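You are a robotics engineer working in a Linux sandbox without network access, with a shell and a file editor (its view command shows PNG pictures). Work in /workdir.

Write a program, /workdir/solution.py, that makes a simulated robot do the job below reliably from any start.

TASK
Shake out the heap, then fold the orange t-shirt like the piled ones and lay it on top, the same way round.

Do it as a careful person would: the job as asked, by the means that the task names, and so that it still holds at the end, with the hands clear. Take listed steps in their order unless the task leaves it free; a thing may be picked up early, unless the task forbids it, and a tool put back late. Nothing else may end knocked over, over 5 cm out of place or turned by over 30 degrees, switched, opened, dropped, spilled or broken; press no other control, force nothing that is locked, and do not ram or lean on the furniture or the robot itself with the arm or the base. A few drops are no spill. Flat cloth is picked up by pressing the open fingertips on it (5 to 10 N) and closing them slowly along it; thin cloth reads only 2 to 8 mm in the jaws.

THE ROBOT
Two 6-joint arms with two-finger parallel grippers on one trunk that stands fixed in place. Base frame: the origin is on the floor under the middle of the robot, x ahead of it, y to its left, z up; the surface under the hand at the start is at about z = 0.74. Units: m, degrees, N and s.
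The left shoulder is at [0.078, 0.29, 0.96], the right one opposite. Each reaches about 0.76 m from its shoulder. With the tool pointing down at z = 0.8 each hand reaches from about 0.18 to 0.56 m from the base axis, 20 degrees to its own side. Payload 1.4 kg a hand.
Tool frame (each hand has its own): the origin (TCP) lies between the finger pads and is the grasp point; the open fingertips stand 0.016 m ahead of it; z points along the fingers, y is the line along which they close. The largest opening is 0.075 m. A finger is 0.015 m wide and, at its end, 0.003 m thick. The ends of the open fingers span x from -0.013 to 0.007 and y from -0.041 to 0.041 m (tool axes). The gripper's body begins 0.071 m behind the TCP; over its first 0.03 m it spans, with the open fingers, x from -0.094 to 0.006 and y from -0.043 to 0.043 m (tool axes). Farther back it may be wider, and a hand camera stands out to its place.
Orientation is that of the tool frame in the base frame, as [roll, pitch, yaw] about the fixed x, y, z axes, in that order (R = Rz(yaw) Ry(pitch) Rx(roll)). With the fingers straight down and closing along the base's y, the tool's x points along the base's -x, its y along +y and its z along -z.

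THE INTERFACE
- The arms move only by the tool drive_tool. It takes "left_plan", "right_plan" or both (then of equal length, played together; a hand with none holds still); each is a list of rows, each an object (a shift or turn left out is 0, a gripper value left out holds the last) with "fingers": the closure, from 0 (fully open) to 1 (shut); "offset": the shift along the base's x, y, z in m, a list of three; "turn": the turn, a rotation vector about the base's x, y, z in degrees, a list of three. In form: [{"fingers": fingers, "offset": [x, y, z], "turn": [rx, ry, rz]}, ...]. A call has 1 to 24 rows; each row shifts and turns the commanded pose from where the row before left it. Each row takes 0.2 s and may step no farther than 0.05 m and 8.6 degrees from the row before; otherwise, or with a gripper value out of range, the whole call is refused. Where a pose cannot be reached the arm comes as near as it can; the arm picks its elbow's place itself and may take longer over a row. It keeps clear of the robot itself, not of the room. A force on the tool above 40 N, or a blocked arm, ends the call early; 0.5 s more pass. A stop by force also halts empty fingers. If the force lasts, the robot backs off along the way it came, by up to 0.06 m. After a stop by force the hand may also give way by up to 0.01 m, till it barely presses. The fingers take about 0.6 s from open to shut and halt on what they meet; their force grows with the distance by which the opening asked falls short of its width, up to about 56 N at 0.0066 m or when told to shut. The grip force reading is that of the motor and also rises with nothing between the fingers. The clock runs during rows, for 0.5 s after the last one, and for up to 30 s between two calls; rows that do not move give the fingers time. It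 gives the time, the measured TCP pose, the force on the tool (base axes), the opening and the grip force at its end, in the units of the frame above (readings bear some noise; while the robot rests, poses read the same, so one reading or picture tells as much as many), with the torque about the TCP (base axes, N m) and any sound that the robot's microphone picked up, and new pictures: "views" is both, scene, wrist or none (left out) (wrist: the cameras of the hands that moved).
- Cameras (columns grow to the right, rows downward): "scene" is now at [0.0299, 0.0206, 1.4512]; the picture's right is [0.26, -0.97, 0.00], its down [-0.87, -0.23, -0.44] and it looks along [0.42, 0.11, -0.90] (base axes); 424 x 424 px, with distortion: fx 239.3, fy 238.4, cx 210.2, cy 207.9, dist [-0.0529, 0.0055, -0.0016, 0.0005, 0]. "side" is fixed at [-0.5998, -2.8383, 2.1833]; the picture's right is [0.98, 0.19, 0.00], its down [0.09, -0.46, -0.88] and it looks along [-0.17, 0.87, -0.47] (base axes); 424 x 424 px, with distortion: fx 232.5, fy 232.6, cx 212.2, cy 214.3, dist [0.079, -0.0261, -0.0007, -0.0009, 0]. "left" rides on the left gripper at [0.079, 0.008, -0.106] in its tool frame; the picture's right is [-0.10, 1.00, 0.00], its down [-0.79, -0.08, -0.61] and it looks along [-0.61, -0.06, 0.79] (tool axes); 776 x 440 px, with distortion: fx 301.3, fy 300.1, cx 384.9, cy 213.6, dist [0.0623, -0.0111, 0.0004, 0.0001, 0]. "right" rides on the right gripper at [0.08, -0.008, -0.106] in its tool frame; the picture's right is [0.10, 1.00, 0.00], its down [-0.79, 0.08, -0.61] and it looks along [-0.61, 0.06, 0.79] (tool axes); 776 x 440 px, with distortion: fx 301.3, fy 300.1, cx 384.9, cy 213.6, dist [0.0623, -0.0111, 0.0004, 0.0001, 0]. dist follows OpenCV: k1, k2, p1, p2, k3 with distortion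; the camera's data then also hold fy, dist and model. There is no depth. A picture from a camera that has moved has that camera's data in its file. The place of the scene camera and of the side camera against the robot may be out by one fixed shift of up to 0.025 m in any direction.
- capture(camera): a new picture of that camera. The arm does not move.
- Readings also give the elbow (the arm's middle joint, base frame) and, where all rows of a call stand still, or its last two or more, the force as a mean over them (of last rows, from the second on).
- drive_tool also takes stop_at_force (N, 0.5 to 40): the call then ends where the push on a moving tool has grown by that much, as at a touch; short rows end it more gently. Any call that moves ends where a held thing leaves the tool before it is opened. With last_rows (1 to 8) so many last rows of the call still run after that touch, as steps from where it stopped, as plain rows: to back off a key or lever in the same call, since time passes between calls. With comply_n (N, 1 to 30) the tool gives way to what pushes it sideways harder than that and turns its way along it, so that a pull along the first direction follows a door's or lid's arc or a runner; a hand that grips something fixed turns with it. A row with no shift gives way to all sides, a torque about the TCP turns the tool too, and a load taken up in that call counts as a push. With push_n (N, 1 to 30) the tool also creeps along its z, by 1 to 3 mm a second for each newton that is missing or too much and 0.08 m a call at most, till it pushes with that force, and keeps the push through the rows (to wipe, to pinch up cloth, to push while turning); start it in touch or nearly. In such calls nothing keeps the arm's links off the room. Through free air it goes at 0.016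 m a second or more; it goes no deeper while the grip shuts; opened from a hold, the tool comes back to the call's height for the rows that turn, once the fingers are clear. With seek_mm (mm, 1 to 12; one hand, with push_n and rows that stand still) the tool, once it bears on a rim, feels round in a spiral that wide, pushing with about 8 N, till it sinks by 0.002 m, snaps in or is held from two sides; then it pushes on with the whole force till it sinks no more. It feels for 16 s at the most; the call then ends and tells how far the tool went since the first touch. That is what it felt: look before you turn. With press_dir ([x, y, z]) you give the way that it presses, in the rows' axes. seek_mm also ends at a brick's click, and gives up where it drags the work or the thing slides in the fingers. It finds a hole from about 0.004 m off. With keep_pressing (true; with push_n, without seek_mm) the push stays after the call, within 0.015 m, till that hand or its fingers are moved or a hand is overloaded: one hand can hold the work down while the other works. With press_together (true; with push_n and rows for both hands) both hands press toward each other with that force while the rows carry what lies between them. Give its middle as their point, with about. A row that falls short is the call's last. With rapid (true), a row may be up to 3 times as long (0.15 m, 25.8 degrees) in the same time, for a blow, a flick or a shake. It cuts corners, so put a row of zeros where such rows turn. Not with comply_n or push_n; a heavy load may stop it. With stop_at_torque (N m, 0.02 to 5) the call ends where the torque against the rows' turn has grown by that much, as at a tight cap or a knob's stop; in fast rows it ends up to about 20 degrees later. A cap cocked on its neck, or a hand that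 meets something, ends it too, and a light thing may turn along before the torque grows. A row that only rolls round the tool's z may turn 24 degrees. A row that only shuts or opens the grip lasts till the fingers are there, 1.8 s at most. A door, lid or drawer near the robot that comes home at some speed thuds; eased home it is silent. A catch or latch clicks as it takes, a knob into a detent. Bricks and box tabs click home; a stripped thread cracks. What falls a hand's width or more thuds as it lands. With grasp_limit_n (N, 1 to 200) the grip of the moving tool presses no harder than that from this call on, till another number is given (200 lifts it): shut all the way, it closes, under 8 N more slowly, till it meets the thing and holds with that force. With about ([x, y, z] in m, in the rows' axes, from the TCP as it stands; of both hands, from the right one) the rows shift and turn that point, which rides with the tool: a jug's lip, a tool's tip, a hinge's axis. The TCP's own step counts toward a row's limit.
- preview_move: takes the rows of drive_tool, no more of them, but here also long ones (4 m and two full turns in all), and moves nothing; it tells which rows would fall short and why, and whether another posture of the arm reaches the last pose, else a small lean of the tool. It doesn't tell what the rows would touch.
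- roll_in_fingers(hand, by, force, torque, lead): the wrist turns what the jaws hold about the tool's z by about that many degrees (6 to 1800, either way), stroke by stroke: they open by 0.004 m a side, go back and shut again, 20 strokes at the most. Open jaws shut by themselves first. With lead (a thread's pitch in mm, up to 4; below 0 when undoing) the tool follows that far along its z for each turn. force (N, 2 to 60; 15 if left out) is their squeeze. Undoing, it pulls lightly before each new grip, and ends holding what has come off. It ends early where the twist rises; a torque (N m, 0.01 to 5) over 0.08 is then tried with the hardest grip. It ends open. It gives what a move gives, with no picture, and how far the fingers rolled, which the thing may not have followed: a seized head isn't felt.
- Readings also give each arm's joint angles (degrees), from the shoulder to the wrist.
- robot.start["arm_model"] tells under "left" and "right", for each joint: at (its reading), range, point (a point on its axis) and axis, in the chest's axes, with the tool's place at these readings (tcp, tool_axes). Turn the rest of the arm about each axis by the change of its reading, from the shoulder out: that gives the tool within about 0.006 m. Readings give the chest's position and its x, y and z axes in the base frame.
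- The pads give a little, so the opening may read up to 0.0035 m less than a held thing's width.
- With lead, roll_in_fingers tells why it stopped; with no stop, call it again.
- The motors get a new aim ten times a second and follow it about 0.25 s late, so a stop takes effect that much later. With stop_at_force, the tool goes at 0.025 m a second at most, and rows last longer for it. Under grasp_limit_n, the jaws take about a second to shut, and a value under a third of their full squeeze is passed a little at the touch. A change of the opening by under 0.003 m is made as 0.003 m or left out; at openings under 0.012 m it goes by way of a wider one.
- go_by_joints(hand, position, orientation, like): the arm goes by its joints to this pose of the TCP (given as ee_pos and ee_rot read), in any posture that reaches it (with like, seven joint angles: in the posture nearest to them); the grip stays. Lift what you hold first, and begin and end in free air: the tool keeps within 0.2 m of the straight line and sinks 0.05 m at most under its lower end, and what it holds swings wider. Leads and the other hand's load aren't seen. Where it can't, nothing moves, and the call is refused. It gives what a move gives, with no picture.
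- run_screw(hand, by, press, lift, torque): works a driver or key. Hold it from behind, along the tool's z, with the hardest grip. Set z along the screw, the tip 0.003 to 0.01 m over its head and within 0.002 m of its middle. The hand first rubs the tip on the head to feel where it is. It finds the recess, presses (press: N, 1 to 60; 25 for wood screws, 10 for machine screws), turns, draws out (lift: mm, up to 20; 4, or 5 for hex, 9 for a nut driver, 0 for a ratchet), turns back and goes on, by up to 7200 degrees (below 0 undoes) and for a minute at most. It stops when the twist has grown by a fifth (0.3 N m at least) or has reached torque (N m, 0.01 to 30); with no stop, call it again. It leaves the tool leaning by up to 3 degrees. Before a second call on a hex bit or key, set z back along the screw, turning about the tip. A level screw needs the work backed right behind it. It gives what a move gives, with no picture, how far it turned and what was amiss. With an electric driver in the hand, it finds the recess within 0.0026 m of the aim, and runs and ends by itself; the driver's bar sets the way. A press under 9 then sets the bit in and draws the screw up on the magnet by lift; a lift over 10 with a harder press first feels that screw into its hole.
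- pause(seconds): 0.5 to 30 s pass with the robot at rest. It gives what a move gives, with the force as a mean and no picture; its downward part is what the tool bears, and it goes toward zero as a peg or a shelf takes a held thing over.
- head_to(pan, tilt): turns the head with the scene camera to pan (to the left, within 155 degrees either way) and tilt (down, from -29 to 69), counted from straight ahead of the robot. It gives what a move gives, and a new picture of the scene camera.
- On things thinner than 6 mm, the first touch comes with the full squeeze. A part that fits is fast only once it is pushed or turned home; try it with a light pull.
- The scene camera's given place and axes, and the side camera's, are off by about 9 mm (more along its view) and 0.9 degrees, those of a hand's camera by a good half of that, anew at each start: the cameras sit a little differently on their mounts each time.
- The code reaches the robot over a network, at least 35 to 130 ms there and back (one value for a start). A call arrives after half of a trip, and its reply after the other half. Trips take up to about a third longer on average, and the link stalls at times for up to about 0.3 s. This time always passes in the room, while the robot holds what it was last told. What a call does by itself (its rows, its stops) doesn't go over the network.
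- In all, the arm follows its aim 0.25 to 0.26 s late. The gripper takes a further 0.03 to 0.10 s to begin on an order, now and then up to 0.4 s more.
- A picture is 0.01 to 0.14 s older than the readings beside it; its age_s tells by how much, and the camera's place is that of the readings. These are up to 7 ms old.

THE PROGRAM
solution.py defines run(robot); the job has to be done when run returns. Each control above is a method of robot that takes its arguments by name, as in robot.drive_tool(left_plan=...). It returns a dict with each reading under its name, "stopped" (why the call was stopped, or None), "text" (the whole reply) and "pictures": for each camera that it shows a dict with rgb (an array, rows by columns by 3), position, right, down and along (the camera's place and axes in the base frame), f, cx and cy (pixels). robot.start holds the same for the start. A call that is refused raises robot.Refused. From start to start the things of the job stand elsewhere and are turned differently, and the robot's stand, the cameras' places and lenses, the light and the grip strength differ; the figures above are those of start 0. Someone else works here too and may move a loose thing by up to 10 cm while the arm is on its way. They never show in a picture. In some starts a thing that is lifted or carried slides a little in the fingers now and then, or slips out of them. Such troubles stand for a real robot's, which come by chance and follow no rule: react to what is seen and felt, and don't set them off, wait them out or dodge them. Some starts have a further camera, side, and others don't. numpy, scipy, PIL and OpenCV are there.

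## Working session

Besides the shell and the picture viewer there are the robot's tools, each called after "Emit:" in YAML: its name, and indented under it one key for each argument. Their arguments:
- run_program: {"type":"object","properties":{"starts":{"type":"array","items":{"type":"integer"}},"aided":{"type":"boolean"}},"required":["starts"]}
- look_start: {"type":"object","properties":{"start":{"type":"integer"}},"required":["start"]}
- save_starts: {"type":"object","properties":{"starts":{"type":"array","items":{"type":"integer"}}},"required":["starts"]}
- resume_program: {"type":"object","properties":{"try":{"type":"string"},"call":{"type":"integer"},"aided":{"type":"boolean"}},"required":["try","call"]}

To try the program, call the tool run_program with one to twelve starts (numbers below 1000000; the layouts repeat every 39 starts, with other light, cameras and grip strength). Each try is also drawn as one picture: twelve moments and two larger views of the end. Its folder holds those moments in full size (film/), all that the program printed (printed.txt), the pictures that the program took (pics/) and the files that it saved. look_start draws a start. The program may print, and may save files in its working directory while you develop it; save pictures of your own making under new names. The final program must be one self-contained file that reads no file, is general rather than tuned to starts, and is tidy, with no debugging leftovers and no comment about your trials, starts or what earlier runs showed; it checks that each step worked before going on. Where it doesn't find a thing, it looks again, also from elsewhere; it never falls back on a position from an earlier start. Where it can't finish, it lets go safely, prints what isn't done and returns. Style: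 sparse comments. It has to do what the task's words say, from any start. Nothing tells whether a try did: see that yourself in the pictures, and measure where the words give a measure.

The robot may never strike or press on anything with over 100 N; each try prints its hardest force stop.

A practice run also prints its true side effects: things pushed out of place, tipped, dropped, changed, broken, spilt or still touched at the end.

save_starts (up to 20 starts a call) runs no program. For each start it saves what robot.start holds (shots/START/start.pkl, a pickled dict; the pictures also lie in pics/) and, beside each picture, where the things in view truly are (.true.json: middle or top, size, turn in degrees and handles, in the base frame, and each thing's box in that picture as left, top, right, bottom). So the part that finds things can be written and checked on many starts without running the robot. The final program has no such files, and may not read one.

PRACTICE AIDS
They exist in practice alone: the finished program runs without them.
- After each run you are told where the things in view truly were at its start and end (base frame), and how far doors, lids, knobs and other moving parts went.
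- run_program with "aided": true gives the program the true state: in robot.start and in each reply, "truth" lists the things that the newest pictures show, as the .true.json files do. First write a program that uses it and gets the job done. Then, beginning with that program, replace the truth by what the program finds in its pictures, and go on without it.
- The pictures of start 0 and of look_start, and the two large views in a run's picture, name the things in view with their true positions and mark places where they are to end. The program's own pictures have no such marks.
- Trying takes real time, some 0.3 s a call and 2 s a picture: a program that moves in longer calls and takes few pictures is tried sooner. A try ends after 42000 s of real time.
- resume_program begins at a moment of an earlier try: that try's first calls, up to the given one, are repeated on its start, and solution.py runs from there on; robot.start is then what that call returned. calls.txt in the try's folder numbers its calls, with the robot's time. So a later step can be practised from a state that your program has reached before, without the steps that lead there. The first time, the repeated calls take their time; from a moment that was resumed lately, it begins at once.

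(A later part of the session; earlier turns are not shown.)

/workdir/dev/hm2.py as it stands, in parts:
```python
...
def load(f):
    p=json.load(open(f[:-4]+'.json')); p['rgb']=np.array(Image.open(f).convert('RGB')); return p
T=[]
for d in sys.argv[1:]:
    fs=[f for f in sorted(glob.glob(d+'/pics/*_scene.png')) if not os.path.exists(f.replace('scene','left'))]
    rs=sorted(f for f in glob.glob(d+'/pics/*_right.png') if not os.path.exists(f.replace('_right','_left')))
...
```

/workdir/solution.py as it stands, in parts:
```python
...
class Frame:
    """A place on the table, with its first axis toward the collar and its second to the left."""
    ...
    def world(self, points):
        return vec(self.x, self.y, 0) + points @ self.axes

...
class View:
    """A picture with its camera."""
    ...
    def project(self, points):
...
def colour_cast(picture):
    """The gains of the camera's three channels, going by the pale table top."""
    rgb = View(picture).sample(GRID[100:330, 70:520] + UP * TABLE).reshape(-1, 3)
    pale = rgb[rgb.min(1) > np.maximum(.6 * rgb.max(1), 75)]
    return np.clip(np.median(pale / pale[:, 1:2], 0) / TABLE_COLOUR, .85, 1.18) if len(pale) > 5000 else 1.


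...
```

View /workdir/m2.png

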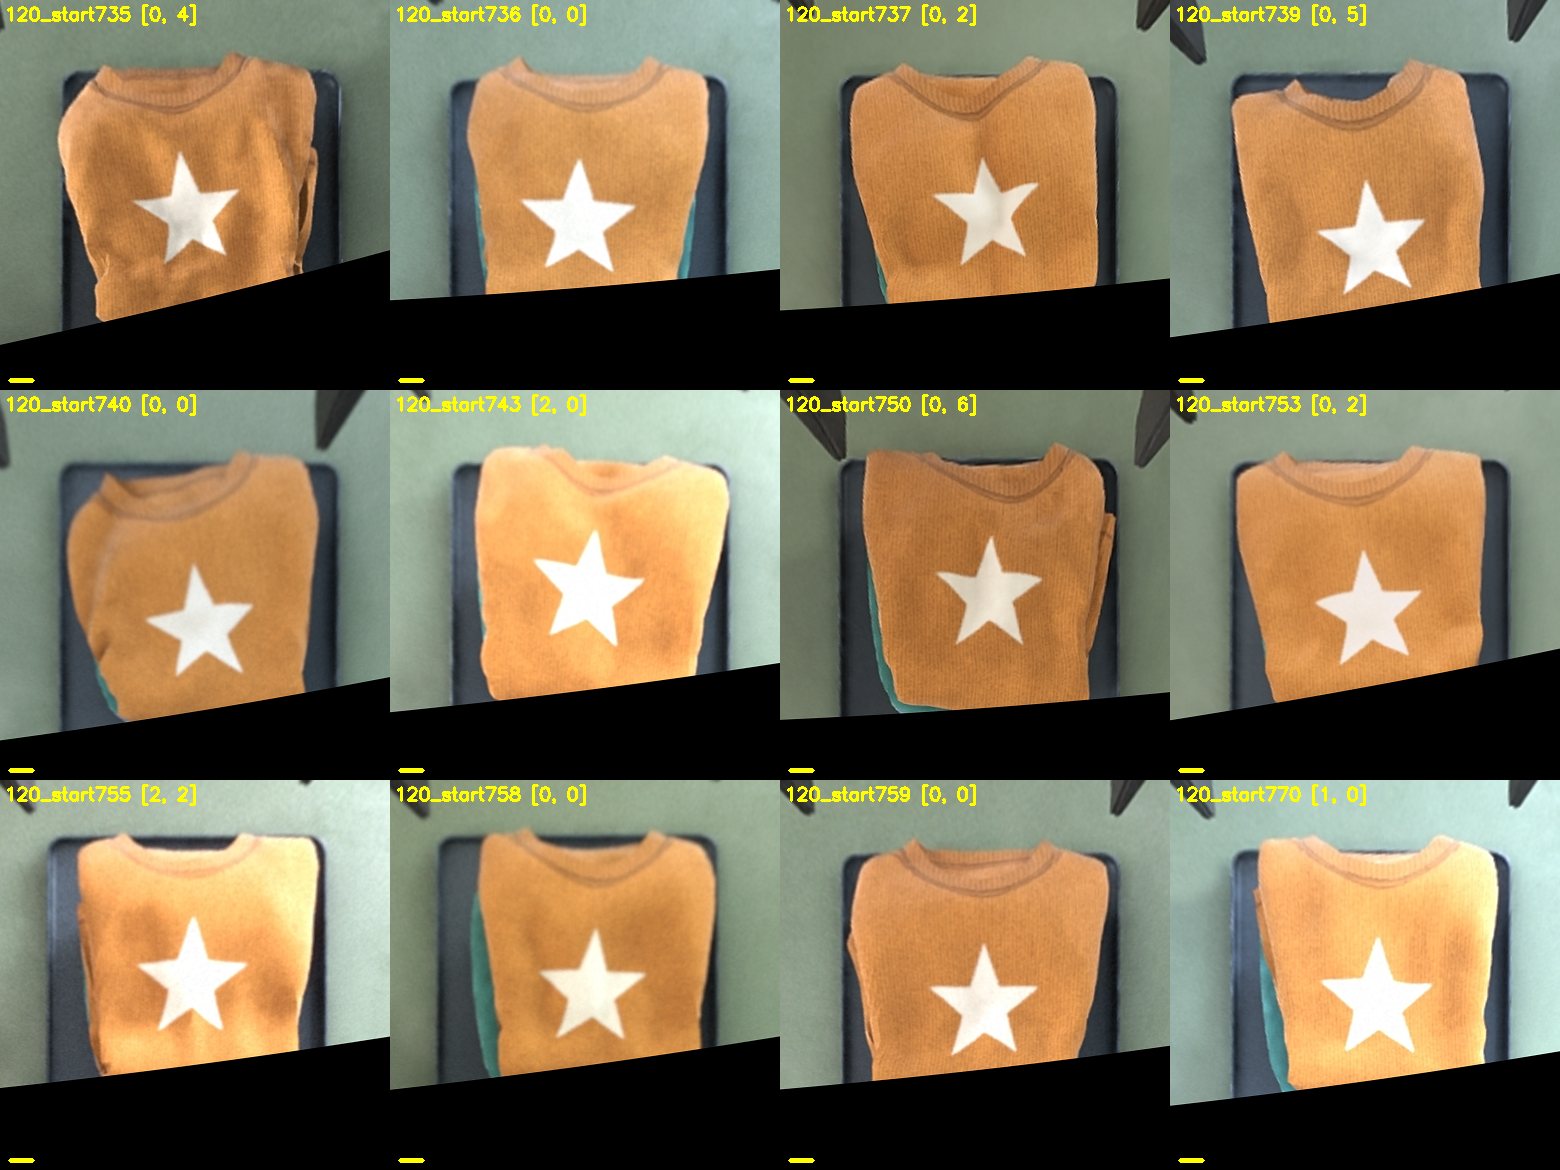

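View /workdir/m.png

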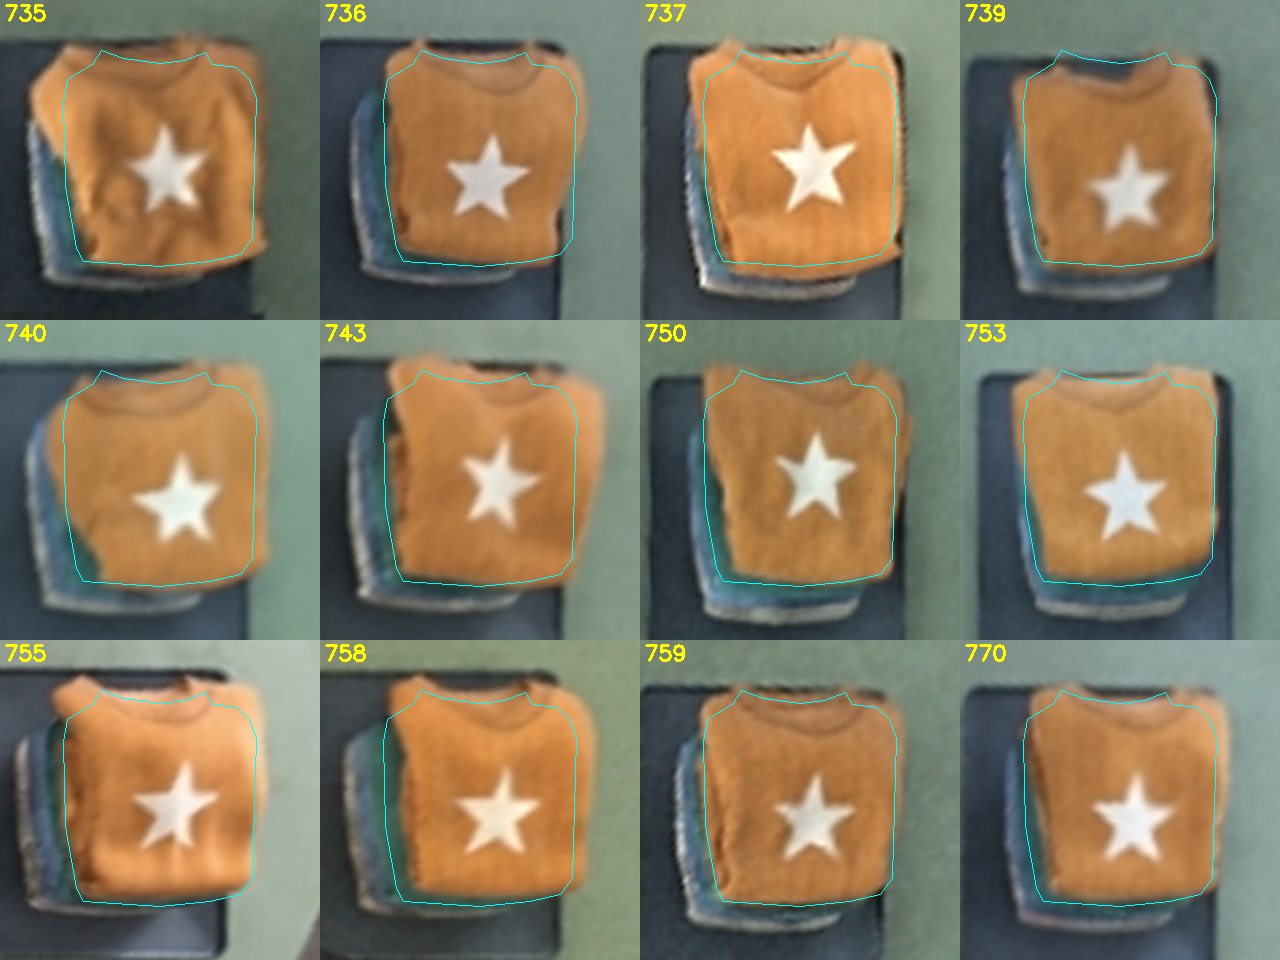

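```bash
cd /workdir && python3 - <<'EOF'
exec(open('/workdir/dev/hm2.py').read().split("T=[]")[0])
R=[]
for s in (739,740,753):
  d=f'/workdir/runs/120_start{s}'; T=[]
  fs=sorted(glob.glob(d+'/pics/*_scene.png'))[2:]
  print(s,[os.path.basename(f)[:3]+('g' if os.path.exists(f.replace('scene','left')) else '') for f in fs])
  for f in fs[:24]:
    p=load(f); v=View(p,colour_cast(p)); fr=Frame(.44,.08,0); n=195; r=.3
    a,b=np.meshgrid(np.linspace(r,-r,n),np.linspace(r,-r,n),indexing='ij')
    im=cv2.remap(p['rgb'],v.project(fr.world(np.dstack([a,b,0*a+.75]))).astype(np.float32),None,cv2.INTER_CUBIC)
    cv2.putText(im,f'{s} '+os.path.basename(f)[:3],(4,14),0,.45,(255,255,0),1); T.append(im)
  while len(T)%8: T.append(T[0]*0)
  R+=[np.hstack(T[i:i+8]) for i in range(0,len(T),8)]
Image.fromarray(np.vstack(R)).save('/workdir/m.png')
EOF
diff solution.py runs/120_start770/solution.py && echo identical; grep -n "open(\|print(\|imwrite\|\.save\|truth\|^import\|^from" solution.py; python3 -m pyflakes solution.py 2>&1 | head; awk 'length>120' solution.py | wc -l
```

```text
739 ['007', '017', '021g', '022g', '037', '047', '056', '060g', '062', '063', '068', '072g', '077', '078', '083', '086g', '102', '105g', '110', '121', '136']
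740 ['007', '011g', '012g', '027', '037', '046', '050g', '058', '059', '060', '065', '069g', '076', '080', '083g', '097', '100g', '110', '113g', '121', '141', '156']
753 ['007', '017', '021g', '022g', '040', '050', '059', '062g', '069', '074', '077g', '081', '082', '086', '089g', '103', '106g', '109', '120', '135']
identical
2:import copy
3:from contextlib import suppress
5:import cv2
6:import numpy as np
7:from scipy.ndimage import binary_fill_holes, distance_transform_edt
8:from scipy.optimize import least_squares
9:from scipy.spatial.distance import cdist
10:from scipy.spatial.transform import Rotation
11:from scipy.stats import theilslopes
1414:        print('Not done:', flaw)
python3.13: No module named pyflakes
0
```

View /workdir/m.png

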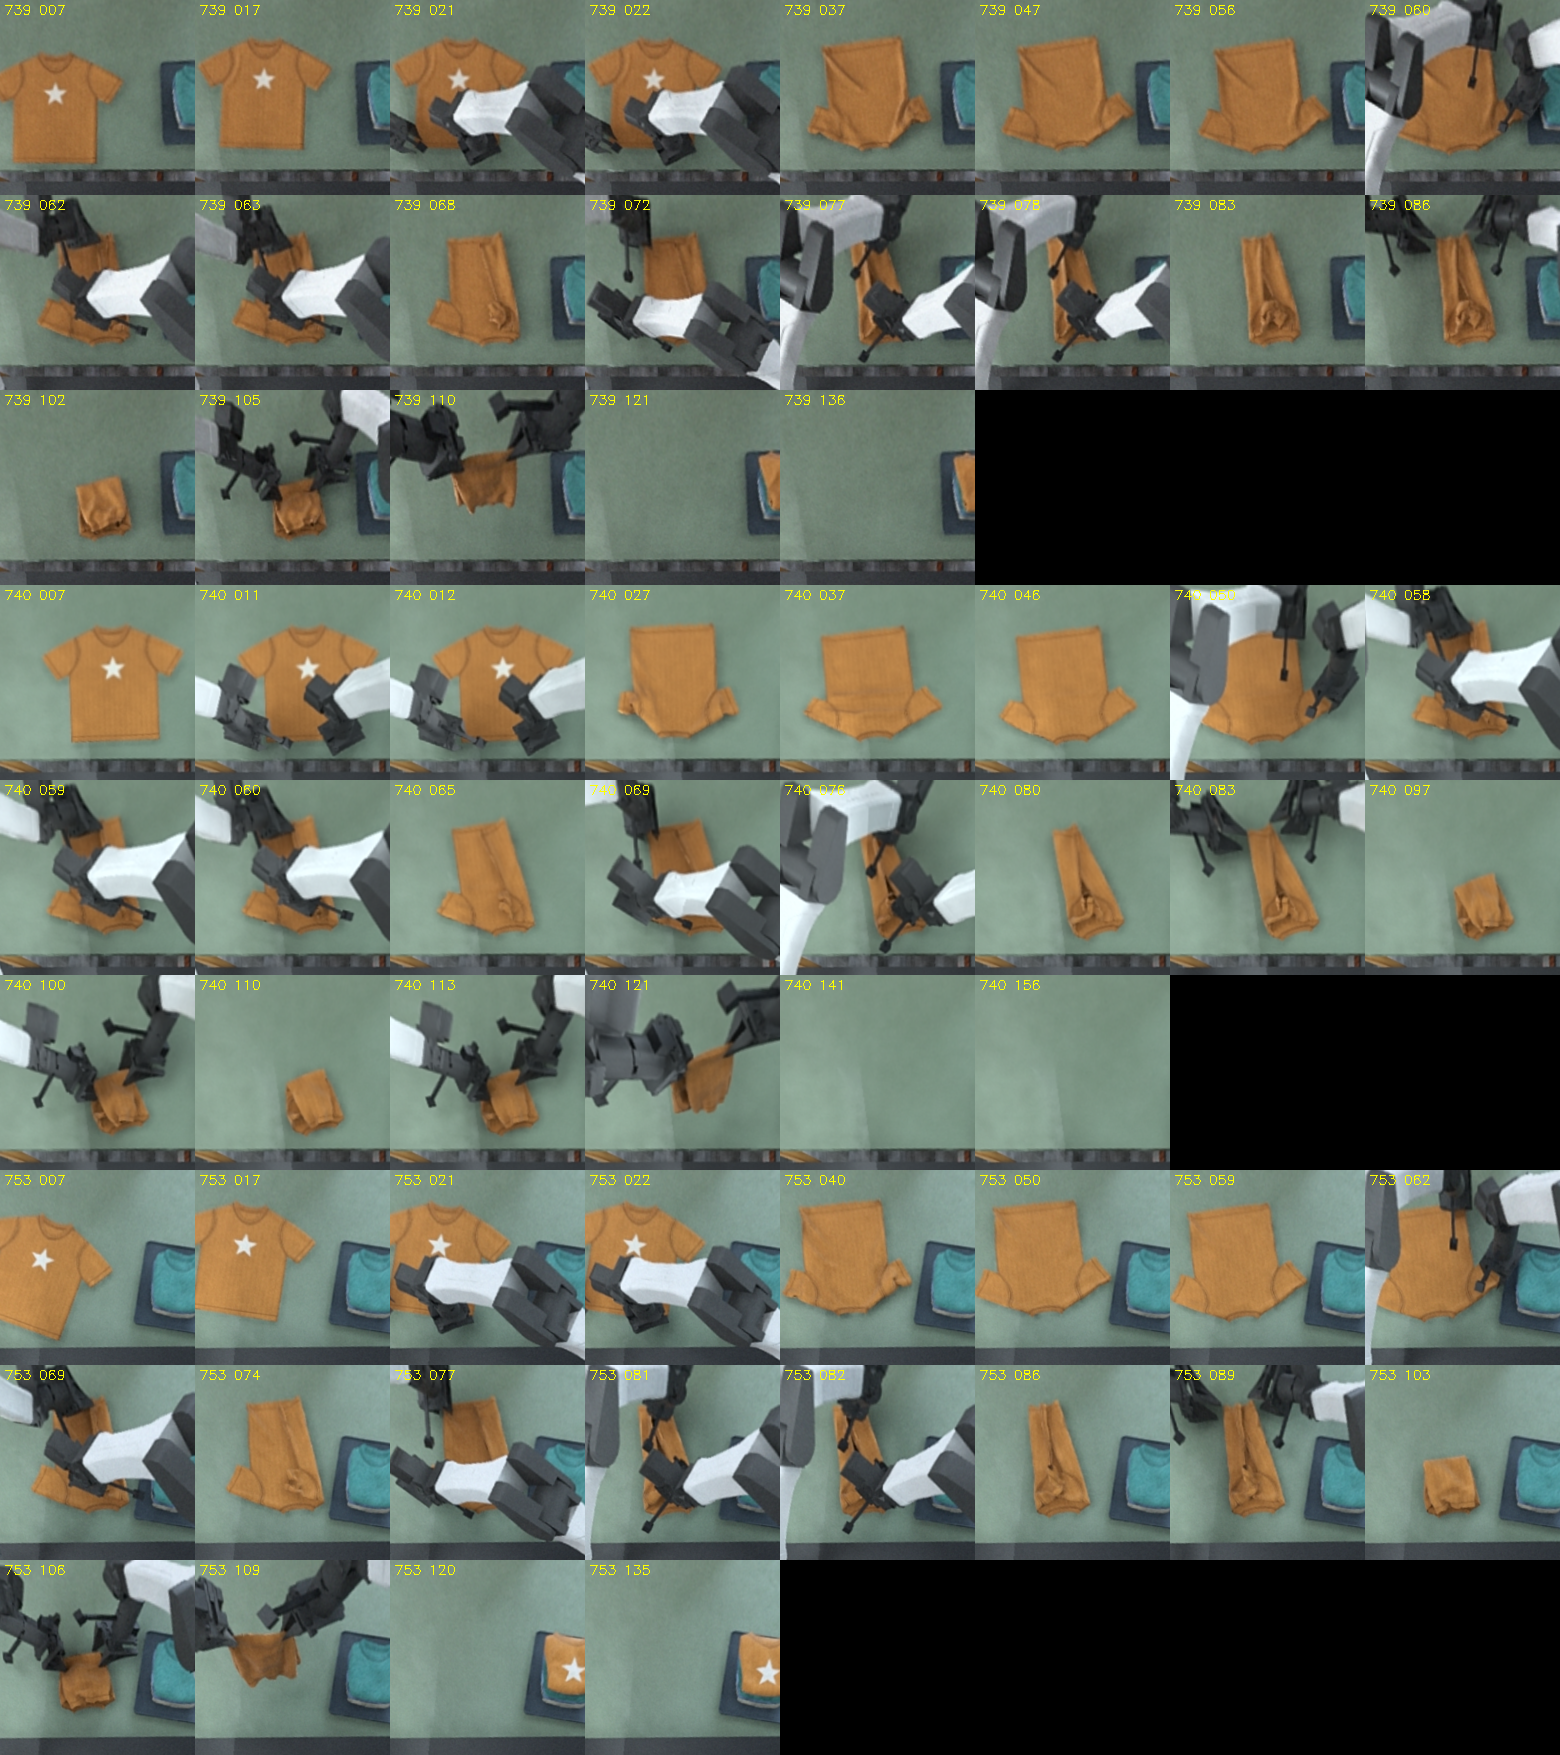

